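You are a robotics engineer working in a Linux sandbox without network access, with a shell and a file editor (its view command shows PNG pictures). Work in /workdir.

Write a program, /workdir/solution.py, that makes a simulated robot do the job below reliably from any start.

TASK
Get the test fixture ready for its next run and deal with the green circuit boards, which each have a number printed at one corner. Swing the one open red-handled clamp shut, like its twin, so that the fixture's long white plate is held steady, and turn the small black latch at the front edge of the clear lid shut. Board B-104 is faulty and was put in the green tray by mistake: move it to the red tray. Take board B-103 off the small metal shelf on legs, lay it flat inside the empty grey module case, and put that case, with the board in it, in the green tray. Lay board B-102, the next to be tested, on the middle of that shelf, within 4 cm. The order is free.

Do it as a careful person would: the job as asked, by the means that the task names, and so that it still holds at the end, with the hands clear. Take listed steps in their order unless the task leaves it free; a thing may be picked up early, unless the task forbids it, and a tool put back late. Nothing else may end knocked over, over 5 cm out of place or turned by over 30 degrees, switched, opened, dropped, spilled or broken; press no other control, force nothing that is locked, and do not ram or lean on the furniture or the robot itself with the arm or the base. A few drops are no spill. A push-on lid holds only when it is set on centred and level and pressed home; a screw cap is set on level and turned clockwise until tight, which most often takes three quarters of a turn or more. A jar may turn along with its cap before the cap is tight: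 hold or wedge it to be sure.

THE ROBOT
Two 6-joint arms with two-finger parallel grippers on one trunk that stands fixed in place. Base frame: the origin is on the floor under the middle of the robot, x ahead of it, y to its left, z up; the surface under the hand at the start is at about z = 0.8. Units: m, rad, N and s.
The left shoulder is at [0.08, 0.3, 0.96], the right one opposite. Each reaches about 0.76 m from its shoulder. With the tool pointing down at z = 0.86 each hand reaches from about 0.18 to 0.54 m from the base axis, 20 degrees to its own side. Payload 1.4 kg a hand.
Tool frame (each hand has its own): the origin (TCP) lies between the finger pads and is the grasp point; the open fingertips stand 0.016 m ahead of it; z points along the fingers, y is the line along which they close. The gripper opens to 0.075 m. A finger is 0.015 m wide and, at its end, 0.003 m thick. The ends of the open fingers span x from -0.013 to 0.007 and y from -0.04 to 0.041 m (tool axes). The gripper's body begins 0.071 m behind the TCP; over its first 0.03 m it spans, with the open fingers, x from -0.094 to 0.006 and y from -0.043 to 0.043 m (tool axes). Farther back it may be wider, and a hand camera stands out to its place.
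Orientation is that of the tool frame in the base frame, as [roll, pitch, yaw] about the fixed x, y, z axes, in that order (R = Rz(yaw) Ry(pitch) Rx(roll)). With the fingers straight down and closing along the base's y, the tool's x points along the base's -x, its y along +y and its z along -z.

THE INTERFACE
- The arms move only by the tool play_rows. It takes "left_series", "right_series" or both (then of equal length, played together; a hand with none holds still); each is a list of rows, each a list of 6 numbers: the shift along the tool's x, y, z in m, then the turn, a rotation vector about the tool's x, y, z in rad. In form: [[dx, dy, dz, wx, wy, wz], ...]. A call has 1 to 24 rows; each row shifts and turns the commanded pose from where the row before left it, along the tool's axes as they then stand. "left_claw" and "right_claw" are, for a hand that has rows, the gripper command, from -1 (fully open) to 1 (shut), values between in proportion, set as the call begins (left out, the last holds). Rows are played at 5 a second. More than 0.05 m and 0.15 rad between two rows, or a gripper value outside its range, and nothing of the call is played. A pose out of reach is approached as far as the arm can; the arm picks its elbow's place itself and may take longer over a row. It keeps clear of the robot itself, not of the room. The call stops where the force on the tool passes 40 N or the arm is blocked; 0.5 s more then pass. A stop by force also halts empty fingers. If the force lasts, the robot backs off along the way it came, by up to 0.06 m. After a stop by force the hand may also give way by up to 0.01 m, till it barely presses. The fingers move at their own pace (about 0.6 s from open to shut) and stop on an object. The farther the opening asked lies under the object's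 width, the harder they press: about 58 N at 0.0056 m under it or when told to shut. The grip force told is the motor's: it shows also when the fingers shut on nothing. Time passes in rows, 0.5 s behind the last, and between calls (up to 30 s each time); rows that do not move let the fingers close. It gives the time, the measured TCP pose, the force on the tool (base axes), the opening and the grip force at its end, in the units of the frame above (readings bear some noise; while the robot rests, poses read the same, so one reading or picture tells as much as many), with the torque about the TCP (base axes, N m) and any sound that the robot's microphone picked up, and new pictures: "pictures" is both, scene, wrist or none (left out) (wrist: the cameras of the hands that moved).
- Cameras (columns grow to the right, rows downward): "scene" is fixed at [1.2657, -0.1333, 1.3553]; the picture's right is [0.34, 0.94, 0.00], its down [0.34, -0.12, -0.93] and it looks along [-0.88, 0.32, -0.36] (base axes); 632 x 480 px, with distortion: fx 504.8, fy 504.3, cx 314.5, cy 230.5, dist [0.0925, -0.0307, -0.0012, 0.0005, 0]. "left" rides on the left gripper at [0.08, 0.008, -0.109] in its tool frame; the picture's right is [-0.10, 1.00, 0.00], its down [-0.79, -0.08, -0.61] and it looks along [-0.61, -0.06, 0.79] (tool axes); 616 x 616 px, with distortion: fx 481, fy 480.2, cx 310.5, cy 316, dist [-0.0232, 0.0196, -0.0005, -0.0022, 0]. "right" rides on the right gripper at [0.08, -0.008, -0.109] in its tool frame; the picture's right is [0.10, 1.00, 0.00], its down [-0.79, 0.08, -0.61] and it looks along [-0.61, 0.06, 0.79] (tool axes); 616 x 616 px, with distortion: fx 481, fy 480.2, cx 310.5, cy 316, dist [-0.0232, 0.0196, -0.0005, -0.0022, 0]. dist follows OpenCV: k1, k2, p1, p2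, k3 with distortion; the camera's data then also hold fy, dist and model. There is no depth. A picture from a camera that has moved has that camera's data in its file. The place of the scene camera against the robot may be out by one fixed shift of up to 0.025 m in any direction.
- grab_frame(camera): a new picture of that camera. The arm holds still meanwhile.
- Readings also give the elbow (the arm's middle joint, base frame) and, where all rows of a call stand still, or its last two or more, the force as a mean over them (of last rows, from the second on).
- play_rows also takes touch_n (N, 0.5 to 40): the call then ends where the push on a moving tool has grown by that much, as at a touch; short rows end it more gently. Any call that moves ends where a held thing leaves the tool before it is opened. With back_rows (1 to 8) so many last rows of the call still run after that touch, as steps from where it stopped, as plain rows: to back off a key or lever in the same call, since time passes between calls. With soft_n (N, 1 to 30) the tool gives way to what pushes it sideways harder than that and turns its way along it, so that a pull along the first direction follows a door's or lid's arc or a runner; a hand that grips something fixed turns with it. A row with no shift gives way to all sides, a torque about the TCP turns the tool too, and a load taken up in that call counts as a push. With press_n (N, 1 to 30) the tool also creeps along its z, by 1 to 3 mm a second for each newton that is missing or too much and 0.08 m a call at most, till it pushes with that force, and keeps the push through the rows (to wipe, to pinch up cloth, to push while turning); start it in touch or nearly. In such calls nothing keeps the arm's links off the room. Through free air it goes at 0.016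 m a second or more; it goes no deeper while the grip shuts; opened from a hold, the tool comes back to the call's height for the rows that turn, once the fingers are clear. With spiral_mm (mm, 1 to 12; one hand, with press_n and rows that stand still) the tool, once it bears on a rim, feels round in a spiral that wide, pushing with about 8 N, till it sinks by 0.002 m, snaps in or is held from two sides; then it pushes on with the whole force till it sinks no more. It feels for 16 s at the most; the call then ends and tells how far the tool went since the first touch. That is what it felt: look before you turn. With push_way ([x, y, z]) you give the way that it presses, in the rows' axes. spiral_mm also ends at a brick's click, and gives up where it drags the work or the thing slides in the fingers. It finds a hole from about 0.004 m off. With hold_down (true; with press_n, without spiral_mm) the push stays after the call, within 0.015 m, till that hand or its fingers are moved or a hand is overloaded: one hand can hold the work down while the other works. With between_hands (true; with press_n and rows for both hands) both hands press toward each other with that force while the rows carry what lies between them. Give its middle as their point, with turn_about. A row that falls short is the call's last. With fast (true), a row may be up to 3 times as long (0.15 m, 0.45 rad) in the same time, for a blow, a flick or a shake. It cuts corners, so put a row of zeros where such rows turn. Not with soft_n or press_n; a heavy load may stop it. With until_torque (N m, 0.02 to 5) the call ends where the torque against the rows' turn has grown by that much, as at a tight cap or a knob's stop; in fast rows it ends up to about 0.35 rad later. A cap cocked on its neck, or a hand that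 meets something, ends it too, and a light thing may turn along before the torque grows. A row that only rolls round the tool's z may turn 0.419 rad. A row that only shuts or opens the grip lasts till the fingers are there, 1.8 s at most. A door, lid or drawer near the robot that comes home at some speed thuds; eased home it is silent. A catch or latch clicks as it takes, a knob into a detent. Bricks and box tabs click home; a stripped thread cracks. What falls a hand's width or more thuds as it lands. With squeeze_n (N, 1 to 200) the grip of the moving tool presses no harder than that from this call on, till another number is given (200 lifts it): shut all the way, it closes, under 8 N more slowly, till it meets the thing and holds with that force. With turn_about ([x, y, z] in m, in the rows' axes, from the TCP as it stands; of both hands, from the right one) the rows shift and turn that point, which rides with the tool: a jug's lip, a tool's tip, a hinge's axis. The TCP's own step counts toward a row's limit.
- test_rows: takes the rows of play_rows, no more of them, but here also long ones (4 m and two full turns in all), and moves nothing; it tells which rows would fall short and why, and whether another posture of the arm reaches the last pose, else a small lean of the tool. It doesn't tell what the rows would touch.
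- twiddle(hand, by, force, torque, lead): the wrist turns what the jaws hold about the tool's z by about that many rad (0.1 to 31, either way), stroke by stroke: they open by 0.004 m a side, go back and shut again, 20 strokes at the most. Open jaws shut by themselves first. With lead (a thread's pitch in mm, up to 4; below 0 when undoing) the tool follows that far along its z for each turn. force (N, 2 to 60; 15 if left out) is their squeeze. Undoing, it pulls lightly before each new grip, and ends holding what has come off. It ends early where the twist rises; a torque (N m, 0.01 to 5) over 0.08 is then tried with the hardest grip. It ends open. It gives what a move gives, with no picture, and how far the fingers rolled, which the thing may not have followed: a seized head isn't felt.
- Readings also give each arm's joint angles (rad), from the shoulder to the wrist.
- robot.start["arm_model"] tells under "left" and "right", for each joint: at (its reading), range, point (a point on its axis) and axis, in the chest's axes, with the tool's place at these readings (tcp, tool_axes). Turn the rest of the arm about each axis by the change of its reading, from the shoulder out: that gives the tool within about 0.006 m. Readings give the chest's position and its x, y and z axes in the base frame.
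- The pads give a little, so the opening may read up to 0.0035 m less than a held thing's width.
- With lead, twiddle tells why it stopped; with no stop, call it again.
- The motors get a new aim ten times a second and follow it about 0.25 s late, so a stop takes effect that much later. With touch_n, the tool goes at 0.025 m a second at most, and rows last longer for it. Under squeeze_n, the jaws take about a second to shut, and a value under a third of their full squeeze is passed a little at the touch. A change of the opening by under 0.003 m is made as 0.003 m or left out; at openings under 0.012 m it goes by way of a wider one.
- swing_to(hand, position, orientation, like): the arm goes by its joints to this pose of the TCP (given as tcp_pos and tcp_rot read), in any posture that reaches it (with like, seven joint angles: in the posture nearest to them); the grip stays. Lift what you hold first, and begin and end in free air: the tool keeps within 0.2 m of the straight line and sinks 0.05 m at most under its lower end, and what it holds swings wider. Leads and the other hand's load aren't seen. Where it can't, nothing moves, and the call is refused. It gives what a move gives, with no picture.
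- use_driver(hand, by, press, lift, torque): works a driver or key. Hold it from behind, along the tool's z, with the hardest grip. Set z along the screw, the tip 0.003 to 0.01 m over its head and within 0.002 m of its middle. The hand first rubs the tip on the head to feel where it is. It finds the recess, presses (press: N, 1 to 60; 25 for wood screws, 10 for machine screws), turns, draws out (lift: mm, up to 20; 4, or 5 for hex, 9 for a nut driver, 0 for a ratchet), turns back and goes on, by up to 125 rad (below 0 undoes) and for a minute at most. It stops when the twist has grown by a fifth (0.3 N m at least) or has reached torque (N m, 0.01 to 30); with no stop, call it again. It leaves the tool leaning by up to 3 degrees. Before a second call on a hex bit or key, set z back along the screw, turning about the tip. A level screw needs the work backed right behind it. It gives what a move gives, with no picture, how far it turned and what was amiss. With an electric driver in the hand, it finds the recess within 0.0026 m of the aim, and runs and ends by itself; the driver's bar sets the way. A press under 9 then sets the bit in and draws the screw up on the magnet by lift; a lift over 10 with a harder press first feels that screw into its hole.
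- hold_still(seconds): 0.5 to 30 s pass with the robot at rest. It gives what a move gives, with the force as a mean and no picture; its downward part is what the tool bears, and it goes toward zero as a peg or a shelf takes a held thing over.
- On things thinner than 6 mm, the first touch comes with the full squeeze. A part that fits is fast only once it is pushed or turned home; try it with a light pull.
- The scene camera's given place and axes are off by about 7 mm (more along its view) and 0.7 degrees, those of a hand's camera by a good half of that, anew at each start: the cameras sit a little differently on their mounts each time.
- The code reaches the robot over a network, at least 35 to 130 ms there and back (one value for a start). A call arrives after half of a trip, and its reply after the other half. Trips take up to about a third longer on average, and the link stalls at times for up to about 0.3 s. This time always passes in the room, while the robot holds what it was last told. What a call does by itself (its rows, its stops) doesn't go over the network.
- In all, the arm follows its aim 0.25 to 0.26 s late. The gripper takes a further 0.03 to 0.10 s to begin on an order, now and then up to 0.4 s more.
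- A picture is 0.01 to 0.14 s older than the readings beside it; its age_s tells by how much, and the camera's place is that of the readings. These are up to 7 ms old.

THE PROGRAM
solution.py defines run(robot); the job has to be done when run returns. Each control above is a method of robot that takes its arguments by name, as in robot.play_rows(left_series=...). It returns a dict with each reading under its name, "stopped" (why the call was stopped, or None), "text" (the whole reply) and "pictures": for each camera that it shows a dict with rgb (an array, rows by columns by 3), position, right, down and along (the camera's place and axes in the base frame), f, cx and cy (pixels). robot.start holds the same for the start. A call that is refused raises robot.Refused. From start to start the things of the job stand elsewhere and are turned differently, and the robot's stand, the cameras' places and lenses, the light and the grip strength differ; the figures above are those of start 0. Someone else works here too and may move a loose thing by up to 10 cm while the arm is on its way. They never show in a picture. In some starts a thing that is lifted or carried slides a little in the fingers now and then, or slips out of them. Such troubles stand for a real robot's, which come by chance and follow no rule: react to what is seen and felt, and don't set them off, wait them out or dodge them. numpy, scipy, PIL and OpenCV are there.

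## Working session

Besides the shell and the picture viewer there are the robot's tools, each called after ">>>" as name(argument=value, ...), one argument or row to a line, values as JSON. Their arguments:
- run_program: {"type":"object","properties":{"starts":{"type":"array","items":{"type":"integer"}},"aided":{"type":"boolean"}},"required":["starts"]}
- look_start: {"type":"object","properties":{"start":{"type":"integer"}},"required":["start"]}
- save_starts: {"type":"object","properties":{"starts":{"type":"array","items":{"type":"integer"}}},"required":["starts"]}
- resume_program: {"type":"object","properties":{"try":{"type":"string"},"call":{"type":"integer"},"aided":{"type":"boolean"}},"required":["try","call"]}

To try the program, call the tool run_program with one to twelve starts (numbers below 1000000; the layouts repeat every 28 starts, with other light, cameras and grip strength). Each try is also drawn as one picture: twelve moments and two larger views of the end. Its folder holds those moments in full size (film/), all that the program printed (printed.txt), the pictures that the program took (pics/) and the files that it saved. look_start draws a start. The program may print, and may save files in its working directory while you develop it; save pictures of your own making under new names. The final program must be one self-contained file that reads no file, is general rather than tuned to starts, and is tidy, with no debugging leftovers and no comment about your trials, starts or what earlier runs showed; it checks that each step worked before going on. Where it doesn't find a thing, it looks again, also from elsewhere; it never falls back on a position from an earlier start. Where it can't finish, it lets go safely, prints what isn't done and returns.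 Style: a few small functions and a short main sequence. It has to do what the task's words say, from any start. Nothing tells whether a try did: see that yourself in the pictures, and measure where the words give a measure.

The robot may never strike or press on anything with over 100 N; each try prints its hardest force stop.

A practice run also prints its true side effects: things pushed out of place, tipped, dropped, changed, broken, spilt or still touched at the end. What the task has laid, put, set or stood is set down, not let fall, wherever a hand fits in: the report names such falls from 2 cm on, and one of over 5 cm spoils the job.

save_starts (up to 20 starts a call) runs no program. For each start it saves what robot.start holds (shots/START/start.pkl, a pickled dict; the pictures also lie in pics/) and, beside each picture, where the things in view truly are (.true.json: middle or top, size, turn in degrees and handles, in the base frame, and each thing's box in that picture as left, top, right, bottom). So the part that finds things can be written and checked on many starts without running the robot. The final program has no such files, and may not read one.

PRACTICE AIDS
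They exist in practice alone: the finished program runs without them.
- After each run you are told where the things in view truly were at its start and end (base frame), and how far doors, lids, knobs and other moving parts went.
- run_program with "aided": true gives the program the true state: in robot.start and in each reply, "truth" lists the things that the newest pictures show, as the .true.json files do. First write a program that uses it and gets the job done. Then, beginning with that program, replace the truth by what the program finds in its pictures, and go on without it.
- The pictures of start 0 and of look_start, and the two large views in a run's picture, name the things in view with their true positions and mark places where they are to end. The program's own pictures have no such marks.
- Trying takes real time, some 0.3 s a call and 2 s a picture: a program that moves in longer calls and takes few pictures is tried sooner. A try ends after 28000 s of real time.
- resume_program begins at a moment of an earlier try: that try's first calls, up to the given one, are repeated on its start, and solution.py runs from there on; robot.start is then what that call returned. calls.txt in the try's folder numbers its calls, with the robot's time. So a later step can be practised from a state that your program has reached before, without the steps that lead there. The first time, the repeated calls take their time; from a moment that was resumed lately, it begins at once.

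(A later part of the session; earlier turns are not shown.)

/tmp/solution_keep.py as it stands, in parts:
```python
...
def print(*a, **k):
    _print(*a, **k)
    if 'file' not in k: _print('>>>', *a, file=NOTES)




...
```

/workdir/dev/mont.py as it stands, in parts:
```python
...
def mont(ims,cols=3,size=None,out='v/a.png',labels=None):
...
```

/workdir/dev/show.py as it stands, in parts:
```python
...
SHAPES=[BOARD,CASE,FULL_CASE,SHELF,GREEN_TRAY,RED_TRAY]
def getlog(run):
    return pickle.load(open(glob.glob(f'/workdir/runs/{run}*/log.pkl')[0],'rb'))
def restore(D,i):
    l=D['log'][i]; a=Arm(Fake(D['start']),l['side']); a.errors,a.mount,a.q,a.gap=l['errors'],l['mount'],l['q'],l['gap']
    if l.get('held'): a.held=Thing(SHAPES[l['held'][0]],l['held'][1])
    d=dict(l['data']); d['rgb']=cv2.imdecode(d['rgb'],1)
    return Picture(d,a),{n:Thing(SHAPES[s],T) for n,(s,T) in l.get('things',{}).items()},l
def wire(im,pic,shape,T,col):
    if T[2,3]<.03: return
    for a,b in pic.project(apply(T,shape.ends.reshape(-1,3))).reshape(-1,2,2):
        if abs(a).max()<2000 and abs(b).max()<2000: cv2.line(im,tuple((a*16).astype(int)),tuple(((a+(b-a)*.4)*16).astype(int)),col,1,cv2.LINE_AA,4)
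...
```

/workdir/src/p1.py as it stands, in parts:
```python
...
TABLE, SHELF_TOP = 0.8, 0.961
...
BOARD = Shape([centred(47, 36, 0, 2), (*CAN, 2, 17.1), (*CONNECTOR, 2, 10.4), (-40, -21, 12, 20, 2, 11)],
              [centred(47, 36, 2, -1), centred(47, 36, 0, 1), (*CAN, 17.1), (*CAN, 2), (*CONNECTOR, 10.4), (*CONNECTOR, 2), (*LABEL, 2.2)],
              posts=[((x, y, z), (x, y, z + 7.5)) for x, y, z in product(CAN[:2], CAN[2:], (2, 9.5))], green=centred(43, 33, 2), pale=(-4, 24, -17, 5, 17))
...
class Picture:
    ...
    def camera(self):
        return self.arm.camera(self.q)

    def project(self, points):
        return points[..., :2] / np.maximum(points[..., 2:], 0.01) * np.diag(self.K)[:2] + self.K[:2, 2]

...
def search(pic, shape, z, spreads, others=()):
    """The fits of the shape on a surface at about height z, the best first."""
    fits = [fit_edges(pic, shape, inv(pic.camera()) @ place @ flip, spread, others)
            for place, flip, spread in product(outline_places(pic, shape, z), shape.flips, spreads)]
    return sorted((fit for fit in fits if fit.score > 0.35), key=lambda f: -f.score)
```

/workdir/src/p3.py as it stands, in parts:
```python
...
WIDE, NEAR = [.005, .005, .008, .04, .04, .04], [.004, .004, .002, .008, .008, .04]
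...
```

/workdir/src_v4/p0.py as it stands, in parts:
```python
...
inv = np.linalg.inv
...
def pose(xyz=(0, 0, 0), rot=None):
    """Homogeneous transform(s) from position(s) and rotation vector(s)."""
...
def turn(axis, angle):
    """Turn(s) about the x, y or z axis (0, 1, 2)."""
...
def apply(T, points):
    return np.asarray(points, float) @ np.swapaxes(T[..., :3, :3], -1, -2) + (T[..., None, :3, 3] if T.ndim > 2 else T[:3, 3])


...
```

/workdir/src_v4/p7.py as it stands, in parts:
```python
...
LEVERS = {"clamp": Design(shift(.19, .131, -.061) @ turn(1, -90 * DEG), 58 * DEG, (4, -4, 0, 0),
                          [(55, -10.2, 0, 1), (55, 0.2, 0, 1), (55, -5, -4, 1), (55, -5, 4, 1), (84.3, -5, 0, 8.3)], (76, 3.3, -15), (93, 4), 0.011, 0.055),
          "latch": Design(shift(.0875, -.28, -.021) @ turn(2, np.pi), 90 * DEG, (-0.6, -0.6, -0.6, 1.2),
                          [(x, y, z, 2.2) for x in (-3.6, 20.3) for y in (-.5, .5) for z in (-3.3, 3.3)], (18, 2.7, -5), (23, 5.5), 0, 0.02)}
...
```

>>> run_program(
  starts=[118,121,127,128,132,133],
  aided=true,
)

```text
start 118: the program ran to its end; ended at 443 s after 256 calls; force stops 0; side effects: none; picture: runs/021_start118/film.png
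truly, at the start (base frame, m): console-side clamp lever middle [0.78, 0.291, 0.932], turned to 58.0 degrees (shut 0.0, open 58.0); lid latch middle [0.677, -0.166, 0.936], turned to 90.0 degrees (shut 0.0, open 90.0); circuit board middle [0.4, -0.13, 0.813], turned 90.0 degrees; red tray top [0.347, 0.268, 0.803], turned -170.0 degrees; circuit board middle [0.605, 0.116, 0.97], turned 156.0 degrees; grey module case middle [0.439, 0.092, 0.807], turned -4.0 degrees; green tray top [0.4, -0.13, 0.803], turned 90.0 degrees; circuit board middle [0.31, 0.034, 0.809], turned 130.0 degrees; pick-off shelf top [0.59, 0.126, 0.961], turned 90.0 degrees; reject tray middle [0.347, 0.268, 0.811], turned -170.0 degrees; programming plug middle [0.5, 0.395, 0.847], turned 90.0 degrees; electronics module middle [0.562, 0.285, 0.81], turned 93.0 degrees; module cover middle [0.57, 0.285, 0.818], turned 93.0 degrees; flash button middle [0.502, 0.448, 0.835], slid to -0.0 (shut 0.0, open 0.004); grey case cover middle [0.55, -0.385, 0.806], turned 94.0 degrees; pass tray middle [0.4, -0.13, 0.811], turned 90.0 degrees
truly, at the end (base frame, m): console-side clamp lever middle [0.78, 0.243, 0.955], turned to -0.0 degrees (shut 0.0, open 58.0); lid latch middle [0.677, -0.165, 0.936], turned to -0.0 degrees (shut 0.0, open 90.0); circuit board middle [0.404, -0.137, 0.815], turned 150.0 degrees; grey module case middle [0.398, -0.133, 0.811], turned 60.0 degrees; green tray top [0.4, -0.13, 0.803], turned 90.0 degrees; circuit board middle [0.59, 0.115, 0.97], turned 165.0 degrees; pick-off shelf top [0.59, 0.126, 0.961], turned 90.0 degrees; reject tray middle [0.347, 0.268, 0.811], turned -170.0 degrees; programming plug middle [0.5, 0.395, 0.847], turned 90.0 degrees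; flash button middle [0.502, 0.448, 0.835], slid to -0.0 (shut 0.0, open 0.004); emergency stop button middle [0.51, 0.535, 0.886], slid to 0.0 (shut 0.0, open 0.008); module cover middle [0.32, 0.7, 0.818], turned 90.0 degrees; electronics module middle [0.312, 0.7, 0.81], turned 90.0 degrees; reset button middle [0.505, 0.625, 0.867], slid to -0.0 (shut 0.0, open 0.004); grey case cover middle [0.55, -0.385, 0.806], turned 94.0 degrees; pass tray middle [0.4, -0.13, 0.811], turned 90.0 degrees
truly, parts that move: console-side clamp lever turns from 0 (shut) to 58 (open) degrees: 58 at the start, -0 to 58 on the way, -0 at the end; lid latch turns from 0 (shut) to 90 (open) degrees: 90 at the start, -0 to 90 on the way, -0 at the end; flash button slides from 0 (shut) to 4 (open) mm: -0 at the start, -0 to -0 on the way, -0 at the end; emergency stop button slides from 0 (shut) to 8 (open) mm: 0 at the start, 0 to 0 on the way, 0 at the end; reset button slides from 0 (shut) to 4 (open) mm: -0 at the start, -0 to -0 on the way, -0 at the end; sprung pressure fingers slides from 0 (shut) to 3 (open) mm: 1.4 at the start, 1.4 to 1.4 on the way, 1.4 at the end; acrylic fixture lid turns from 0 (shut) to 72 (open) degrees: -0 at the start, -0 to -0 on the way, -0 at the end; console-side clamp arm turns from 0 (shut) to 90 (open) degrees: 88 at the start, 0 to 88 on the way, 0 at the end
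All done.

start 121: the program ran to its end; ended at 461 s after 257 calls; force stops 0; side effects: none; picture: runs/021_start121/film.png
truly, at the start (base frame, m): console-side clamp lever middle [0.78, 0.341, 0.932], turned to 58.0 degrees (shut 0.0, open 58.0); lid latch middle [0.677, -0.116, 0.936], turned to 90.0 degrees (shut 0.0, open 90.0); circuit board middle [0.4, -0.08, 0.813], turned 90.0 degrees; circuit board middle [0.583, 0.152, 0.97], turned -63.0 degrees; grey module case middle [0.437, 0.082, 0.807], turned -108.0 degrees; green tray top [0.4, -0.08, 0.803], turned 90.0 degrees; circuit board middle [0.251, 0.112, 0.809], turned -93.0 degrees; pick-off shelf top [0.59, 0.176, 0.961], turned 90.0 degrees; reject tray middle [0.323, 0.399, 0.811], turned 34.0 degrees; grey case cover middle [0.55, -0.335, 0.806], turned 94.0 degrees; programming plug middle [0.5, 0.445, 0.847], turned 90.0 degrees; electronics module middle [0.562, 0.335, 0.81], turned 93.0 degrees; module cover middle [0.57, 0.335, 0.818], turned 93.0 degrees; flash button middle [0.502, 0.498, 0.835], slid to -0.0 (shut 0.0, open 0.004); pass tray middle [0.4, -0.08, 0.811], turned 90.0 degrees; programming lead middle [0.622, 0.373, 0.813]
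truly, at the end (base frame, m): console-side clamp lever middle [0.78, 0.293, 0.955], turned to -0.0 degrees (shut 0.0, open 58.0); lid latch middle [0.677, -0.115, 0.936], turned to -0.0 degrees (shut 0.0, open 90.0); circuit board middle [0.319, 0.399, 0.813], turned 168.0 degrees; red tray top [0.323, 0.399, 0.803], turned 34.0 degrees; circuit board middle [0.398, -0.081, 0.815], turned 165.0 degrees; grey module case middle [0.404, -0.082, 0.811], turned -105.0 degrees; green tray top [0.4, -0.08, 0.803], turned 90.0 degrees; circuit board middle [0.591, 0.164, 0.97], turned -15.0 degrees; pick-off shelf top [0.59, 0.176, 0.961], turned 90.0 degrees; reject tray middle [0.323, 0.399, 0.811], turned 34.0 degrees; programming plug middle [0.5, 0.445, 0.847], turned 90.0 degrees; flash button middle [0.502, 0.498, 0.835], slid to -0.0 (shut 0.0, open 0.004); emergency stop button middle [0.51, 0.585, 0.886], slid to 0.0 (shut 0.0, open 0.008); grey case cover middle [0.55, -0.335, 0.806], turned 94.0 degrees; module cover middle [0.32, 0.75, 0.818], turned 90.0 degrees; electronics module middle [0.312, 0.75, 0.81], turned 90.0 degrees
truly, parts that move: console-side clamp lever turns from 0 (shut) to 58 (open) degrees: 58 at the start, -0 to 58 on the way, -0 at the end; lid latch turns from 0 (shut) to 90 (open) degrees: 90 at the start, -0 to 90 on the way, -0 at the end; flash button slides from 0 (shut) to 4 (open) mm: -0 at the start, -0 to -0 on the way, -0 at the end; emergency stop button slides from 0 (shut) to 8 (open) mm: 0 at the start, 0 to 0 on the way, 0 at the end; reset button slides from 0 (shut) to 4 (open) mm: -0 at the start, -0 to -0 on the way, -0 at the end; sprung pressure fingers slides from 0 (shut) to 3 (open) mm: 1.4 at the start,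 1.4 to 1.4 on the way, 1.4 at the end; acrylic fixture lid turns from 0 (shut) to 72 (open) degrees: -0 at the start, -0 to -0 on the way, -0 at the end; console-side clamp arm turns from 0 (shut) to 90 (open) degrees: 88 at the start, 0 to 88 on the way, 0 at the end
All done.

start 127: the program ran to its end; ended at 382 s after 220 calls; force stops 0; side effects: none; picture: runs/021_start127/film.png
truly, at the start (base frame, m): console-side clamp lever middle [0.78, 0.391, 0.932], turned to 58.0 degrees (shut 0.0, open 58.0); lid latch middle [0.677, -0.066, 0.936], turned to 90.0 degrees (shut 0.0, open 90.0); circuit board middle [0.4, -0.03, 0.813], turned 90.0 degrees; red tray top [0.363, 0.339, 0.803], turned 104.0 degrees; circuit board middle [0.614, 0.225, 0.97], turned -91.0 degrees; grey module case middle [0.413, 0.137, 0.807], turned -51.0 degrees; green tray top [0.4, -0.03, 0.803], turned 90.0 degrees; circuit board middle [0.269, 0.164, 0.809], turned 117.0 degrees; pick-off shelf top [0.59, 0.226, 0.961], turned 90.0 degrees; reject tray middle [0.363, 0.339, 0.811], turned 104.0 degrees; grey case cover middle [0.55, -0.285, 0.806], turned 94.0 degrees; electronics module middle [0.562, 0.385, 0.81], turned 93.0 degrees; module cover middle [0.57, 0.385, 0.818], turned 93.0 degrees; programming plug middle [0.5, 0.495, 0.847], turned 90.0 degrees; programming lead middle [0.622, 0.423, 0.813]; flash button middle [0.502, 0.548, 0.835], slid to -0.0 (shut 0.0, open 0.004)
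truly, at the end (base frame, m): console-side clamp lever middle [0.78, 0.343, 0.955], turned to -0.0 degrees (shut 0.0, open 58.0); lid latch middle [0.677, -0.065, 0.936], turned to -0.0 degrees (shut 0.0, open 90.0); circuit board middle [0.359, 0.343, 0.813], turned 148.0 degrees; red tray top [0.363, 0.339, 0.803], turned 103.0 degrees; circuit board middle [0.403, -0.036, 0.815], turned 179.0 degrees; grey module case middle [0.409, -0.034, 0.811], turned -91.0 degrees; green tray top [0.4, -0.03, 0.803], turned 90.0 degrees; circuit board middle [0.589, 0.216, 0.97], turned 165.0 degrees; pick-off shelf top [0.59, 0.226, 0.961], turned 90.0 degrees; reject tray middle [0.363, 0.339, 0.811], turned 103.0 degrees; programming plug middle [0.5, 0.495, 0.847], turned 90.0 degrees; flash button middle [0.502, 0.548, 0.835], slid to -0.0 (shut 0.0, open 0.004); emergency stop button middle [0.51, 0.635, 0.886], slid to 0.0 (shut 0.0, open 0.008); module cover middle [0.57, 0.385, 0.818], turned 93.0 degrees; electronics module middle [0.562, 0.385, 0.81], turned 93.0 degrees; grey case cover middle [0.55, -0.285, 0.806], turned 94.0 degrees
truly, parts that move: console-side clamp lever turns from 0 (shut) to 58 (open) degrees: 58 at the start, -0 to 58 on the way, -0 at the end; lid latch turns from 0 (shut) to 90 (open) degrees: 90 at the start, -0 to 90 on the way, -0 at the end; flash button slides from 0 (shut) to 4 (open) mm: -0 at the start, -0 to -0 on the way, -0 at the end; emergency stop button slides from 0 (shut) to 8 (open) mm: 0 at the start, 0 to 0 on the way, 0 at the end; sprung pressure fingers slides from 0 (shut) to 3 (open) mm: 1.4 at the start, 1.4 to 1.4 on the way, 1.4 at the end; acrylic fixture lid turns from 0 (shut) to 72 (open) degrees: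 -0 at the start, -0 to -0 on the way, -0 at the end; console-side clamp arm turns from 0 (shut) to 90 (open) degrees: 88 at the start, 0 to 88 on the way, 0 at the end; air regulator knob turns from 0 (shut) to 270 (open) degrees: 225 at the start, 225 to 225 on the way, 225 at the end
All done.

start 128: the program ran to its end; ended at 424 s after 249 calls; force stops 0; side effects: none; picture: runs/021_start128/film.png
truly, at the start (base frame, m): console-side clamp lever middle [0.78, 0.391, 0.932], turned to 58.0 degrees (shut 0.0, open 58.0); lid latch middle [0.677, -0.066, 0.936], turned to 90.0 degrees (shut 0.0, open 90.0); circuit board middle [0.4, -0.03, 0.813], turned 90.0 degrees; red tray top [0.379, 0.406, 0.803], turned 161.0 degrees; circuit board middle [0.601, 0.215, 0.97], turned 138.0 degrees; grey module case middle [0.441, 0.171, 0.807], turned -63.0 degrees; green tray top [0.4, -0.03, 0.803], turned 90.0 degrees; circuit board middle [0.296, 0.156, 0.809], turned 97.0 degrees; pick-off shelf top [0.59, 0.226, 0.961], turned 90.0 degrees; reject tray middle [0.379, 0.406, 0.811], turned 161.0 degrees; grey case cover middle [0.55, -0.285, 0.806], turned 94.0 degrees; electronics module middle [0.562, 0.385, 0.81], turned 93.0 degrees; module cover middle [0.57, 0.385, 0.818], turned 93.0 degrees; programming plug middle [0.5, 0.495, 0.847], turned 90.0 degrees; programming lead middle [0.622, 0.423, 0.813]; flash button middle [0.502, 0.548, 0.835], slid to -0.0 (shut 0.0, open 0.004)
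truly, at the end (base frame, m): console-side clamp lever middle [0.78, 0.343, 0.955], turned to -0.0 degrees (shut 0.0, open 58.0); lid latch middle [0.677, -0.065, 0.936], turned to -0.0 degrees (shut 0.0, open 90.0); circuit board middle [0.396, -0.033, 0.815], turned 0.0 degrees; grey module case middle [0.404, -0.033, 0.811], turned -90.0 degrees; green tray top [0.4, -0.03, 0.803], turned 90.0 degrees; circuit board middle [0.59, 0.215, 0.97], turned 165.0 degrees; pick-off shelf top [0.59, 0.226, 0.961], turned 90.0 degrees; reject tray middle [0.379, 0.406, 0.811], turned 161.0 degrees; programming plug middle [0.5, 0.495, 0.847], turned 90.0 degrees; flash button middle [0.502, 0.548, 0.835], slid to -0.0 (shut 0.0, open 0.004); emergency stop button middle [0.51, 0.635, 0.886], slid to 0.0 (shut 0.0, open 0.008); module cover middle [0.57, 0.385, 0.818], turned 93.0 degrees; electronics module middle [0.562, 0.385, 0.81], turned 93.0 degrees; grey case cover middle [0.55, -0.285, 0.806], turned 94.0 degrees; board tray middle [0.57, -0.545, 0.811], turned 90.0 degrees; module cover middle [0.32, 0.8, 0.818], turned 90.0 degrees
truly, parts that move: console-side clamp lever turns from 0 (shut) to 58 (open) degrees: 58 at the start, -0 to 58 on the way, -0 at the end; lid latch turns from 0 (shut) to 90 (open) degrees: 90 at the start, -0 to 90 on the way, -0 at the end; flash button slides from 0 (shut) to 4 (open) mm: -0 at the start, -0 to -0 on the way, -0 at the end; emergency stop button slides from 0 (shut) to 8 (open) mm: 0 at the start, 0 to 0 on the way, 0 at the end; console-side clamp arm turns from 0 (shut) to 90 (open) degrees: 88 at the start, 0 to 88 on the way, 0 at the end; sprung pressure fingers slides from 0 (shut) to 3 (open) mm: 1.4 at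 the start, 1.4 to 1.4 on the way, 1.4 at the end; acrylic fixture lid turns from 0 (shut) to 72 (open) degrees: -0 at the start, -0 to -0 on the way, -0 at the end; air regulator knob turns from 0 (shut) to 270 (open) degrees: 225 at the start, 225 to 225 on the way, 225 at the end
All done.

start 132: the program ran to its end; ended at 532 s after 268 calls; force stops 7, the hardest at 40 N; side effects: none; picture: runs/021_start132/film.png
truly, at the start (base frame, m): console-side clamp lever middle [0.78, 0.091, 0.932], turned to 58.0 degrees (shut 0.0, open 58.0); lid latch middle [0.677, -0.366, 0.936], turned to 90.0 degrees (shut 0.0, open 90.0); circuit board middle [0.4, -0.33, 0.813], turned 90.0 degrees; circuit board middle [0.566, -0.064, 0.97], turned 128.0 degrees; grey module case middle [0.425, -0.153, 0.807], turned -62.0 degrees; green tray top [0.4, -0.33, 0.803], turned 90.0 degrees; circuit board middle [0.277, -0.139, 0.809], turned -101.0 degrees; pick-off shelf top [0.59, -0.074, 0.961], turned 90.0 degrees; pass tray middle [0.4, -0.33, 0.811], turned 90.0 degrees; emergency stop button middle [0.51, 0.335, 0.886], slid to 0.0 (shut 0.0, open 0.008); flash button middle [0.502, 0.248, 0.835], slid to -0.0 (shut 0.0, open 0.004); programming plug middle [0.5, 0.195, 0.847], turned 90.0 degrees; reset button middle [0.505, 0.425, 0.867], slid to -0.0 (shut 0.0, open 0.004); start button middle [0.505, 0.465, 0.867], slid to -0.0 (shut 0.0, open 0.004); reject tray middle [0.34, 0.106, 0.811], turned -112.0 degrees; module cover middle [0.32, 0.5, 0.818], turned 90.0 degrees
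truly, at the end (base frame, m): console-side clamp lever middle [0.78, 0.091, 0.932], turned to 58.0 degrees (shut 0.0, open 58.0); lid latch middle [0.677, -0.365, 0.936], turned to -0.0 degrees (shut 0.0, open 90.0); circuit board middle [0.34, 0.111, 0.813], turned 158.0 degrees; circuit board middle [0.401, -0.33, 0.815], turned 0.0 degrees; grey module case middle [0.407, -0.33, 0.811], turned -90.0 degrees; green tray top [0.4, -0.33, 0.803], turned 90.0 degrees; circuit board middle [0.589, -0.087, 0.97], turned -150.0 degrees; pick-off shelf top [0.59, -0.074, 0.961], turned 90.0 degrees; module cover middle [0.32, 0.5, 0.818], turned 90.0 degrees; electronics module middle [0.312, 0.5, 0.81], turned 90.0 degrees; pass tray middle [0.4, -0.33, 0.811], turned 90.0 degrees; module cover middle [0.32, 0.65, 0.818], turned 90.0 degrees; reset button middle [0.505, 0.425, 0.867], slid to -0.0 (shut 0.0, open 0.004); start button middle [0.505, 0.465, 0.867], slid to -0.0 (shut 0.0, open 0.004); electronics module middle [0.312, 0.65, 0.81], turned 90.0 degrees; emergency stop button middle [0.51, 0.335, 0.886], slid to 0.0 (shut 0.0, open 0.008)
truly, parts that move: console-side clamp lever turns from 0 (shut) to 58 (open) degrees: 58 at the start, 58 to 58 on the way, 58 at the end; lid latch turns from 0 (shut) to 90 (open) degrees: 90 at the start, -0 to 90 on the way, -0 at the end; emergency stop button slides from 0 (shut) to 8 (open) mm: 0 at the start, 0 to 0 on the way, 0 at the end; flash button slides from 0 (shut) to 4 (open) mm: -0 at the start, -0 to -0 on the way, -0 at the end; reset button slides from 0 (shut) to 4 (open) mm: -0 at the start, -0 to -0 on the way, -0 at the end; start button slides from 0 (shut) to 4 (open) mm: -0 at the start, -0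 to -0 on the way, -0 at the end; press ram slides from 0 (shut) to 60 (open) mm: -0 at the start, -0 to -0 on the way, -0 at the end; console-side clamp arm turns from 0 (shut) to 90 (open) degrees: 88 at the start, 88 to 88 on the way, 88 at the end
B-104: it is no longer where it was
clamp: stopped in row 13 (left hand): the arm was blocked (hand on something outside); the commanded pose is now the measured one
clamp: stopped in row 12 (left hand): the force on the tool passed its limit at 40 N (the readings are from after the stop); the commanded pose is now the measured one
clamp: stopped in row 11 (left hand): the force on the tool passed its limit at 40 N (the readings are from after the stop); the commanded pose is now the measured one
clamp: stopped in row 11 (left hand): the force on the tool passed its limit at 40 N (the readings are from after the stop); the commanded pose is now the measured one
clamp: stopped in row 12 (left hand): the force on the tool passed its limit at 40 N (the readings are from after the stop); the commanded pose is now the measured one
clamp: stopped in row 11 (left hand): the force on the tool passed its limit at 40 N (the readings are from after the stop); the commanded pose is now the measured one
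clamp: stopped in row 13 (left hand): the force on the tool passed its limit at 40 N (the readings are from after the stop); the commanded pose is now the measured one
clamp: stopped in row 11 (left hand): the force on the tool passed its limit at 40 N (the readings are from after the stop); the commanded pose is now the measured one
Not done: the clamp shut.

start 133: the program ran to its end; ended at 460 s after 275 calls; force stops 0; side effects: none; picture: runs/021_start133/film.png
truly, at the start (base frame, m): console-side clamp lever middle [0.78, 0.391, 0.932], turned to 58.0 degrees (shut 0.0, open 58.0); lid latch middle [0.677, -0.066, 0.936], turned to 90.0 degrees (shut 0.0, open 90.0); circuit board middle [0.4, -0.03, 0.813], turned 90.0 degrees; red tray top [0.339, 0.382, 0.803], turned -164.0 degrees; circuit board middle [0.581, 0.204, 0.97], turned -34.0 degrees; grey module case middle [0.427, 0.14, 0.807], turned -48.0 degrees; green tray top [0.4, -0.03, 0.803], turned 90.0 degrees; circuit board middle [0.248, 0.171, 0.809], turned 52.0 degrees; pick-off shelf top [0.59, 0.226, 0.961], turned 90.0 degrees; reject tray middle [0.339, 0.382, 0.811], turned -164.0 degrees; grey case cover middle [0.55, -0.285, 0.806], turned 94.0 degrees; electronics module middle [0.562, 0.385, 0.81], turned 93.0 degrees; module cover middle [0.57, 0.385, 0.818], turned 93.0 degrees; programming plug middle [0.5, 0.495, 0.847], turned 90.0 degrees; programming lead middle [0.622, 0.423, 0.813]; flash button middle [0.502, 0.548, 0.835], slid to -0.0 (shut 0.0, open 0.004)
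truly, at the end (base frame, m): console-side clamp lever middle [0.78, 0.343, 0.955], turned to -0.0 degrees (shut 0.0, open 58.0); lid latch middle [0.677, -0.065, 0.936], turned to -0.0 degrees (shut 0.0, open 90.0); circuit board middle [0.337, 0.38, 0.813], turned 121.0 degrees; red tray top [0.339, 0.382, 0.803], turned -164.0 degrees; circuit board middle [0.401, -0.032, 0.815], turned 180.0 degrees; grey module case middle [0.408, -0.032, 0.811], turned -90.0 degrees; green tray top [0.4, -0.03, 0.803], turned 90.0 degrees; circuit board middle [0.585, 0.216, 0.97], turned 75.0 degrees; pick-off shelf top [0.59, 0.226, 0.961], turned 90.0 degrees; reject tray middle [0.339, 0.382, 0.811], turned -164.0 degrees; programming plug middle [0.5, 0.495, 0.847], turned 90.0 degrees; flash button middle [0.502, 0.548, 0.835], slid to -0.0 (shut 0.0, open 0.004); emergency stop button middle [0.51, 0.635, 0.886], slid to 0.0 (shut 0.0, open 0.008); module cover middle [0.57, 0.385, 0.818], turned 93.0 degrees; electronics module middle [0.562, 0.385, 0.81], turned 93.0 degrees; grey case cover middle [0.55, -0.285, 0.806], turned 94.0 degrees
truly, parts that move: console-side clamp lever turns from 0 (shut) to 58 (open) degrees: 58 at the start, -0 to 58 on the way, -0 at the end; lid latch turns from 0 (shut) to 90 (open) degrees: 90 at the start, -0 to 90 on the way, -0 at the end; flash button slides from 0 (shut) to 4 (open) mm: -0 at the start, -0 to -0 on the way, -0 at the end; emergency stop button slides from 0 (shut) to 8 (open) mm: 0 at the start, 0 to 0 on the way, 0 at the end; sprung pressure fingers slides from 0 (shut) to 3 (open) mm: 1.4 at the start, 1.4 to 1.4 on the way, 1.4 at the end; acrylic fixture lid turns from 0 (shut) to 72 (open) degrees: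 -0 at the start, -0 to -0 on the way, -0 at the end; console-side clamp arm turns from 0 (shut) to 90 (open) degrees: 88 at the start, 0 to 88 on the way, 0 at the end; air regulator knob turns from 0 (shut) to 270 (open) degrees: 225 at the start, 225 to 225 on the way, 225 at the end
All done.
```

```bash
cd /workdir; grep -nE "lever|push option|STOPPED|>>>|stroke|lean" runs/021_start132/notes.txt | sed 's/  */ /g; s/\[ /[/g' | cut -c1-200 | head -40; grep -A22 -m1 STOPPED runs/021_start132/notes.txt | head -30; ls runs/021_start132/film
```

```text
10:>>> B-104: it is no longer where it was
94:[140] push option left 0.623 [12. 78. -90.] [46.6 39.4 24.8] [6.7 23.3 6.9] [5.6 2.9 0. ]
95:[140] push option right 22.5 [-24. 84. 0.] [-76.2 -66.5 -42.1] [-99. -99. -99.] [25.1 22.9 16.2]
96:[143] lever clamp 0.549 58 [2.9 6. -31.5] #52 TRUE 58.0 err [-8.1 7.5 -30.9]
97:[143] push option left 0.507 [0. 78. -60.] [30.8 25.4 14.6] [4.6 28.7 20.3] [6.2 1.4 0. ]
98:[146] lever clamp 0.381 58 [6.1 -2.6 -4.2] #53 TRUE 58.0 err [-2. 4.9 -35.1]
99:[146] push option left 0.453 [12. 78. -105.] [21.3 20.5 18.9] [6.1 33.1 5.9] [4.9 1.9 0. ]
102:[152] stroke [6.3 -5.2 -0.8] 0
103:[153] stroke [20.3 -12. -0.1] 0
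104:[154] stroke [30.3 -19.9 -0.3] 0
105:[155] stroke [39.4 -28. -0.8] 0
106:[156] STOPPED time: 277.3
118:>>> clamp: stopped in row 13 (left hand): the arm was blocked (hand on something outside); the commanded pose is now the measured one
119:[156] push option left 0.292 [12. 78. -105.] [21.3 20.5 18.9] [6.1 33.1 5.9] [4.9 1.9 0. ]
120:[156] push option right 22.7 [-24. 84. 0.] [-84.9 -72.9 -46.8] [-99. -99. -99.] [25.1 22.9 16.1]
121:[158] lever clamp 0.472 56 [3.2 1.1 6.1] #54 TRUE 58.0 err [1.2 5.9 -29. ]
122:[158] push option left 0.26 [12. 78. -105.] [21.3 20.4 18.9] [8.9 33.6 12.3] [4.7 1.8 0. ]
123:[161] lever clamp 0.433 56 [10.5 -7.5 -7. ] #55 TRUE 58.0 err [11.7 -1.5 -36. ]
124:[161] push option left 0.128 [12. 78. -105.] [21.2 20.4 8.8] [8.9 33.3 12.5] [4.7 1.7 0. ]
125:[163] STOPPED time: 296.2
137:>>> clamp: stopped in row 12 (left hand): the force on the tool passed its limit at 40 N (the readings are from after the stop); the commanded pose is now the measured one
138:[163] push option left 0.000248 [12. 78. -105.] [21.2 20.4 8.8] [8.9 33.3 12.5] [4.7 1.7 0. ]
139:[163] push option right 22.7 [-24. 84. 0.] [-92.9 -80.9 -56. ] [-99. -99. -99.] [24.9 22.5 15.9]
140:[165] lever clamp 0.671 56 [-6.6 9.2 4.8] #56 TRUE 58.0 err [5. 7.7 -31.2]
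141:[165] push option left 0.223 [12. 78. -105.] [21.2 20.4 17.7] [8.8 33.4 13.9] [4.7 1.8 0. ]
142:[167] lever clamp 0.447 56 [10.4 -10.9 -6.6] #57 TRUE 58.0 err [15.4 -3.2 -37.8]
143:[167] push option left 0.262 [12. 78. -105.] [20.9 16.7 4.8] [8.9 33.8 14.3] [4.7 1.7 0. ]
144:[169] STOPPED time: 312.9
156:>>> clamp: stopped in row 11 (left hand): the force on the tool passed its limit at 40 N (the readings are from after the stop); the commanded pose is now the measured one
157:[169] push option left 0.139 [12. 78. -105.] [20.9 16.7 4.8] [8.9 33.8 14.3] [4.7 1.7 0. ]
158:[169] push option right 22.7 [-24. 84. 0.] [-95.3 -83.2 -58.4] [-99. -99. -99.] [24.9 22.5 15.8]
159:[171] lever clamp 0.622 56 [-9.8 2.2 4.3] #58 TRUE 58.0 err [5.5 -1. -33.5]
160:[171] push option left 0.415 [12. 78. -105.] [21.2 20.4 14.7] [8.9 31. 9.4] [4.7 1.7 0. ]
161:[174] lever clamp 0.481 56 [8.1 -1.3 -2.7] #59 TRUE 58.0 err [13.6 -2.3 -36.3]
162:[174] push option left 0.172 [12. 78. -105.] [21.2 18.6 6.7] [8.9 33.7 13.8] [4.7 1.7 0. ]
163:[176] STOPPED time: 332.4
175:>>> clamp: stopped in row 11 (left hand): the force on the tool passed its limit at 40 N (the readings are from after the stop); the commanded pose is now the measured one
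176:[176] push option left 0.0526 [12. 78. -105.] [21.2 18.6 6.7] [8.9 33.7 13.8] [4.7 1.7 0. ]
177:[176] push option right 22.7 [-24. 84. 0.] [-94.2 -82.2 -57.3] [-99. -99. -99.] [24.9 22.5 15.9]
178:[178] lever clamp 0.642 56 [-12.4 8.5 1.5] #60 TRUE 58.0 err [1.3 6.2 -34.8]
[156] STOPPED time: 277.3
left_tcp_pos: [0.7714, 0.13, 0.8817]
left_tcp_rot: [-1.923, -0.149, -1.527]
left_wrist_force: [-15.7, 6.0, 3.0]
left_mean force: [-5.64, 17.24, -11.88]
left_ft_torque: [0.04, 0.12, -0.19]
left_finger_gap: 0.0
left_gripper_force: 43.9
left_joint angles: [0.222, 1.196, 0.0, 1.019, -0.29, 1.768, 1.801]
left_elbow: [0.319, 0.241, 1.057]
right_tcp_pos: [0.232, -0.4216, 1.0296]
right_tcp_rot
>>> clamp: stopped in row 13 (left hand): the arm was blocked (hand on something outside); the commanded pose is now the measured one
[156] push option left 0.292 [  12.   78. -105.] [21.3 20.5 18.9] [ 6.1 33.1  5.9] [4.9 1.9 0. ]
[156] push option right 22.7 [-24.  84.   0.] [-84.9 -72.9 -46.8] [-99. -99. -99.] [25.1 22.9 16.1]
[158] lever clamp 0.472 56 [3.2 1.1 6.1] #54 TRUE 58.0 err [  1.2   5.9 -29. ]
[158] push option left 0.26 [  12.   78. -105.] [21.3 20.4 18.9] [ 8.9 33.6 12.3] [4.7 1.8 0. ]
[161] lever clamp 0.433 56 [10.5 -7.5 -7. ] #55 TRUE 58.0 err [ 11.7  -1.5 -36. ]
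[161] push option left 0.128 [  12.   78. -105.] [21.2 20.4  8.8] [ 8.9 33.3 12.5] [4.7 1.7 0. ]
[163] STOPPED time: 296.2
left_tcp_pos: [0.7729, 0.1242, 0.8913]
left_tcp_rot: [-1.805, -0.262, -1.674]
left_wrist_force: [-7.0, 1.2, 0.9]
00_0s.png
01_26s.png
02_44s.png
03_96s.png
04_125s.png
05_157s.png
06_186s.png
07_234s.png
08_301s.png
09_380s.png
10_445s.png
11_532s.png
```

View /workdir/runs/021_start132/film.png

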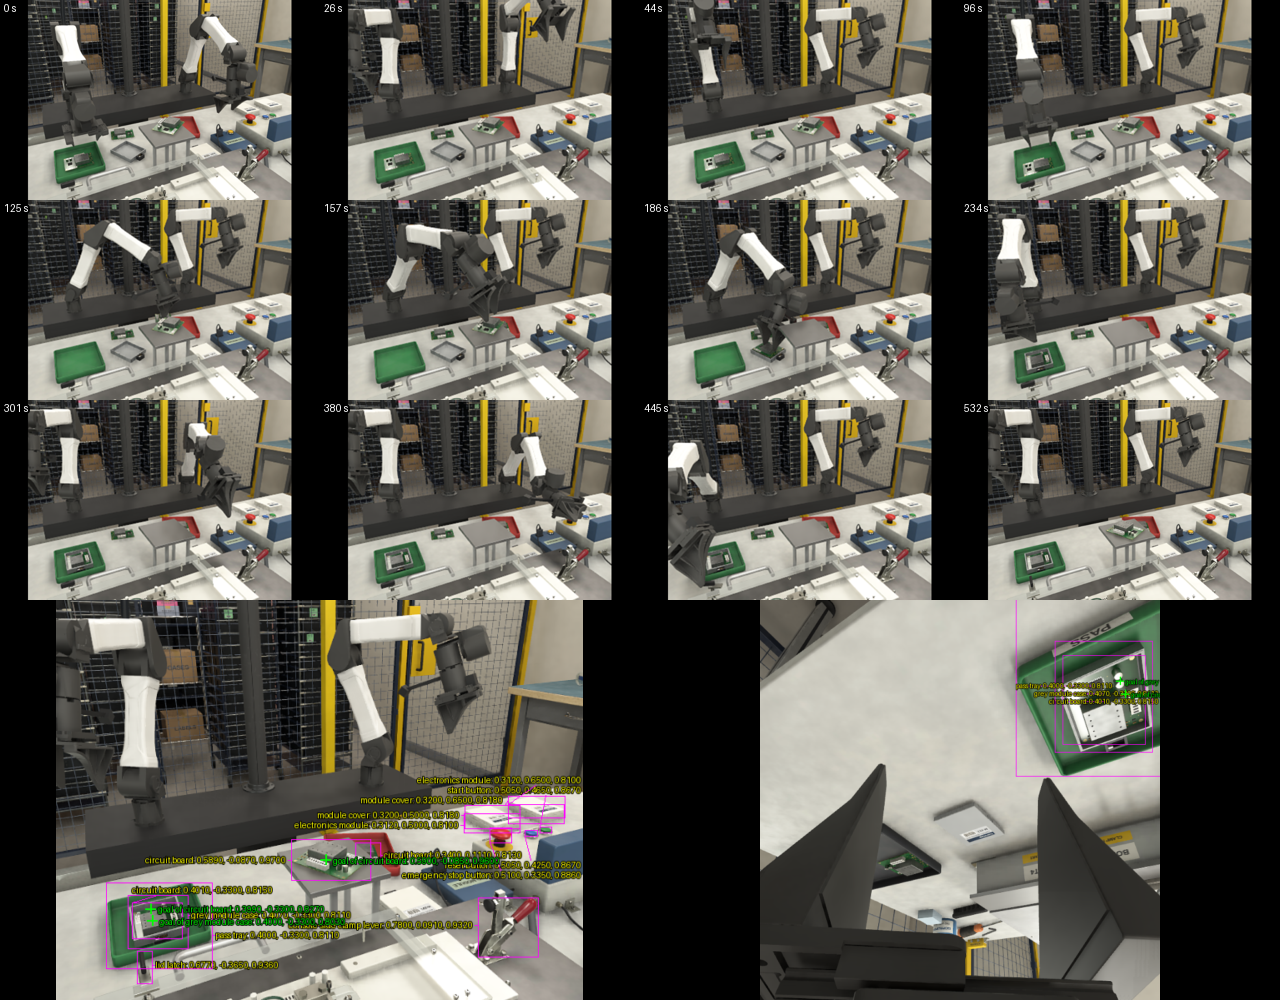

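```bash
cd /workdir; cat > dev/t57.py <<'E'
from show import *
from p7 import *
np.set_printoptions(precision=1,suppress=True,linewidth=200)
D=getlog(sys.argv[1]); L=D['log']
for i,l in enumerate(L):
    if l['side']=='left' and i<56: print(i,l['errors']*1000,[k for k in l.get('fits',{})])
ims=[]
for i in map(int,sys.argv[2:]):
    pic,things,l=restore(D,i); im=pic.rgb[...,::-1].astype(np.uint8).copy()
    if 'lever' in l:
        n,F,a,F0=l['lever']
        for G,col in((F,(0,255,0)),(F0,(255,0,0))):
            for p in pic.project(apply(inv(pic.camera())@G@turn(2,a),np.array(LEVERS[n].spheres+[(0,0,0,0)])[:,:3]/1000)): cv2.circle(im,tuple(p.astype(int)),3,col,-1)
        prev=[k for k in L[:i] if 'things' in k][-1]['things']
        for n,(s,T) in prev.items(): wire(im,pic,SHAPES[s],inv(pic.camera())@T,(0,128,255))
    ims.append(im)
mont(ims,3,labels=sys.argv[2:])
E
./py dev/t57.py 021_start132 52 53 54 55 8 9 | tail -12; head -12 runs/021_start132/notes.txt | cut -c1-400
```

```text
2 [0. 0. 0. 0. 0. 0. 0. 0. 0. 0. 0. 0. 0. 0. 0. 0. 0. 0.] []
3 [0. 0. 0. 0. 0. 0. 0. 0. 0. 0. 0. 0. 0. 0. 0. 0. 0. 0.] []
4 [0. 0. 0. 0. 0. 0. 0. 0. 0. 0. 0. 0. 0. 0. 0. 0. 0. 0.] []
5 [0. 0. 0. 0. 0. 0. 0. 0. 0. 0. 0. 0. 0. 0. 0. 0. 0. 0.] []
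6 [0. 0. 0. 0. 0. 0. 0. 0. 0. 0. 0. 0. 0. 0. 0. 0. 0. 0.] []
7 [0. 0. 0. 0. 0. 0. 0. 0. 0. 0. 0. 0. 0. 0. 0. 0. 0. 0.] []
8 [0. 0. 0. 0. 0. 0. 0. 0. 0. 0. 0. 0. 0. 0. 0. 0. 0. 0.] []
9 [0. 0. 0. 0. 0. 0. 0. 0. 0. 0. 0. 0. 0. 0. 0. 0. 0. 0.] []
52 [0. 0. 0. 0. 0. 0. 0. 0. 0. 0. 0. 0. 0. 0. 0. 0. 0. 0.] []
53 [0. 0. 0. 0. 0. 0. 0. 0. 0. 0. 0. 0. 0. 0. 0. 0. 0. 0.] []
54 [0. 0. 0. 0. 0. 0. 0. 0. 0. 0. 0. 0. 0. 0. 0. 0. 0. 0.] []
55 [0. 0. 0. 0. 0. 0. 0. 0. 0. 0. 0. 0. 0. 0. 0. 0. 0. 0.] []
[42] {'shelf': array([578.7, -79.5, 961. ]), 'green tray': array([ 396.5, -326.1,  800. ]), 'red tray': array([325.4, 112.5, 800. ]), 'case': array([ 406.1, -152.8,  800. ]), 'B-104': array([ 396.5, -326.1,  803.4]), 'B-103': array([578.7, -79.5, 961. ]), 'B-102': array([ 265.6, -136.9,  800. ])}
[44] look#20 r case | case 0.59/0.67[-13.    1.5   1. ]0.6
[44] case ease 0.666
[46] look#21 r red tray | red tray 0.52/0.50[-13.    3.7   0. ]0.5
[48] MOVED B-104 [-5.8 -2.7  1.9]
[48] look#22 r B-104 | B-104 0.52/0.57[-9.3  1.2  1.3]0.8
[48] PLAN B-104 right 0.0458 20 False [0.7 0.8 0.8]
[51] MOVED B-104 [32.1 -6.4  0.7]
[51] look#23 r B-104 | B-104 0.75/0.47[-6.2 -0.3  2. ]0.3
>>> B-104: it is no longer where it was
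[53] look#24 r red tray | red tray 0.55/0.44[-13.1   3.1   0. ]0.4
[55] look#25 r B-104 | B-104 0.54/0.57[-9.1  0.6  1.4]0.1
```

View /workdir/v/a.png

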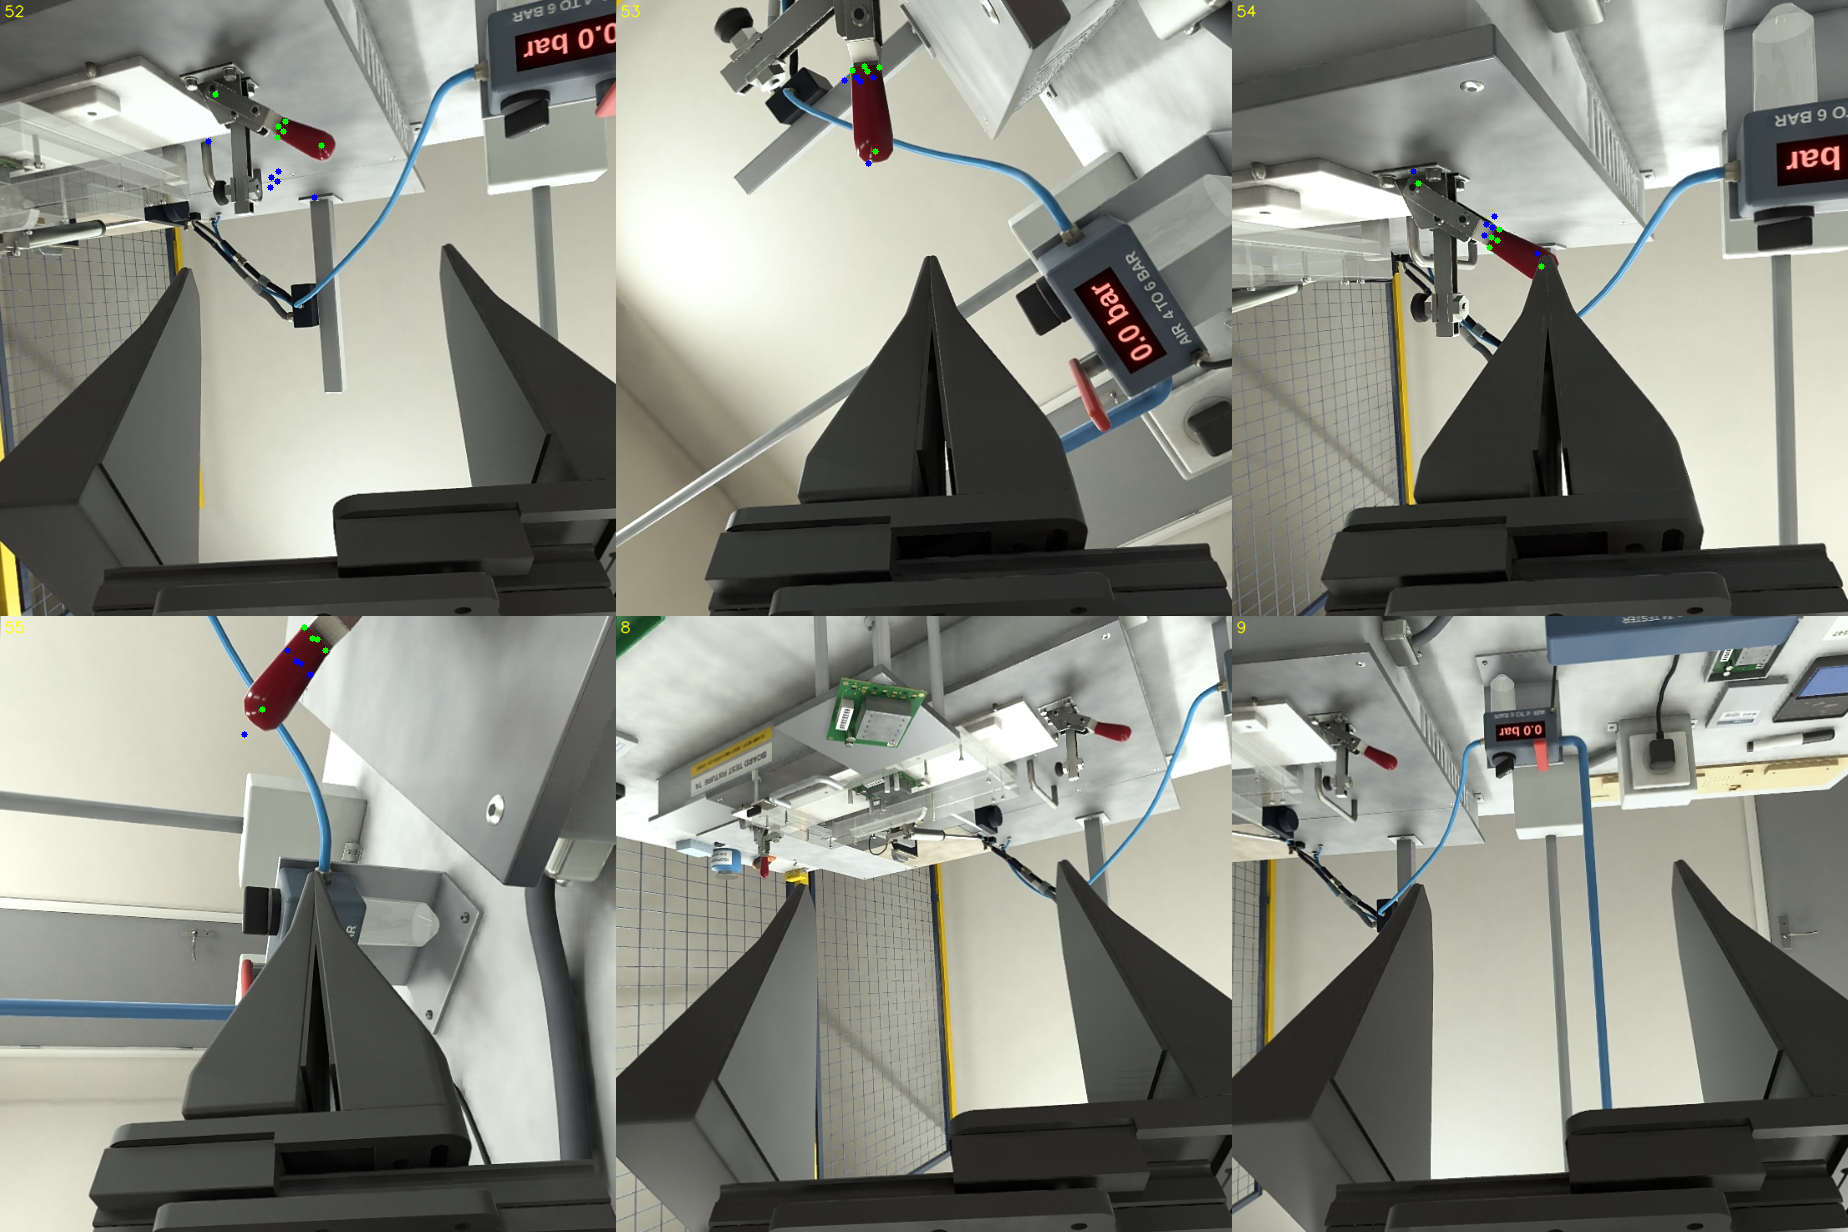

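```bash
cd /workdir; for r in runs/01[78]_* runs/021_*; do echo -n "${r#runs/}: "; awk '/push option/{s=$4} /\] lever/{ if(!($3 in seen)){seen[$3]=1; match($0,/\[[^]]*\] #/); printf "%s %s | ", $3, substr($0,RSTART,RLENGTH-2)} }' $r/notes.txt | sed 's/  */ /g'; echo; done
cat > dev/t58.py <<'E'
from show import *
from p7 import *
from multiprocessing import Pool
cv2.setNumThreads(1)
def job(run):
    D=getlog(run); L=D['log']; n=next(i for i,l in enumerate(L) if 'things' in l); out={}
    for i in range(n):
        pic,_,l=restore(D,i)
        for z in (TABLE,SHELF_TOP):
            fs=[f for f in search(pic,BOARD,z,[WIDE]) if f.score>.55 and f.share>.42 and abs((pic.camera()@f.pose)[2,3]-z)<.05] if pic.camera()[2,3]>z+.1 else []
            out.setdefault((l['side'],z),[]).append(len({tuple(np.round(f.pose[:3,3]/.05)) for f in fs}))
    return run,{k:''.join(map(str,v)) for k,v in out.items()}
if __name__=='__main__':
    for r in Pool(2).imap(job,[r.split('/')[-1] for r in sorted(glob.glob('/workdir/runs/021_*')+glob.glob('/workdir/runs/018_*'))]): print(*r)
E
./py dev/t58.py; ./py dev/show.py 021_start132 1 2 3 4 6 7 raw
```

```text
017_start28: clamp [-2.3 -1.2 -0.4] | latch [-1.6 -1.2 2.7] | 
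017_start36: clamp [-0.2 -0.4 -3. ] | latch [ 2. 2.4 -1.4] | 
017_start38: clamp [-4.8 -2.4 -1.9] | latch [ 5.3 -1.5 0.4] | 
017_start41: clamp [-2.4 -1.1 9.2] | latch [ -1.1 -19.4 -1.2] | 
017_start45: clamp [-4.9 0.1 -2.5] | latch [-0.3 0.9 -1.1] | 
017_start53: clamp [-5.4 -2.7 -3.5] | latch [ 5.1 -1.3 -0.1] | 
018_start53: clamp [-2.6 -0.6 -0.5] | latch [ 4.8 -0.9 -1.2] | 
018_start61: clamp [-2.4 0.9 -2.1] | latch [ 0.9 4.4 -2.4] | 
018_start70: clamp [-2.4 -1.1 -0.7] | latch [-1.5 -0.2 -6.6] | 
018_start74: clamp [-5. -0.9 -1.4] | latch [ 5. -0.6 -0.3] | 
018_start75: clamp [0. 0. 0.] | latch [ 8.6 3.2 -3.7] | 
018_start82: clamp [-2.2 0.6 6.2] | latch [ 6.8 3.4 -1.2] | 
021_start118: clamp [-2.4 0.4 -1.6] | latch [-0.3 2.2 1.4] | 
021_start121: clamp [-4.8 -1.4 -1.4] | latch [ 3. -1. -0.] | 
021_start127: clamp [ 0.2 -2.8 -2. ] | latch [ 1.3 1.6 -3.2] | 
021_start128: clamp [ 0. -0.4 -0.5] | latch [-0.9 1.8 -0.6] | 
021_start132: clamp [ 2.9 6. -31.5] | latch [ 2.3 1.4 -1.2] | 
021_start133: clamp [ 0.4 -4.6 -1.5] | latch [-1. 2.4 -0.1] | 
018_start53 {('left', 0.8): '0021000000', ('left', 0.961): '0000000000', ('right', 0.8): '1211110000', ('right', 0.961): '0000000000'}
018_start61 {('left', 0.8): '0111100000', ('left', 0.961): '0000000010', ('right', 0.8): '0010000100', ('right', 0.961): '0000000000'}
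018_start70 {('left', 0.8): '0111100000', ('left', 0.961): '0000000001', ('right', 0.8): '0020000000', ('right', 0.961): '0000000010'}
018_start74 {('left', 0.8): '0011100100', ('left', 0.961): '0000000010', ('right', 0.8): '1211211100', ('right', 0.961): '0000000110'}
018_start75 {('left', 0.8): '0111100000', ('left', 0.961): '0000000011', ('right', 0.8): '0010200100', ('right', 0.961): '0000000000'}
018_start82 {('left', 0.8): '0011100100', ('left', 0.961): '0000000000', ('right', 0.8): '0111211000', ('right', 0.961): '0000000000'}
021_start118 {('left', 0.8): '0111100000', ('left', 0.961): '0000000011', ('right', 0.8): '0110110100', ('right', 0.961): '0000000010'}
021_start121 {('left', 0.8): '0110000000', ('left', 0.961): '0000000000', ('right', 0.8): '0010000000', ('right', 0.961): '0000000000'}
021_start127 {('left', 0.8): '0110000000', ('left', 0.961): '0000000001', ('right', 0.8): '0011000100', ('right', 0.961): '0000000000'}
021_start128 {('left', 0.8): '0110100000', ('left', 0.961): '0000001001', ('right', 0.8): '1012001200', ('right', 0.961): '0000000000'}
021_start132 {('left', 0.8): '0000000000', ('left', 0.961): '0000000000', ('right', 0.8): '1110110000', ('right', 0.961): '0000000010'}
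021_start133 {('left', 0.8): '0110000000', ('left', 0.961): '0000000001', ('right', 0.8): '1012001100', ('right', 0.961): '0000000010'}
```

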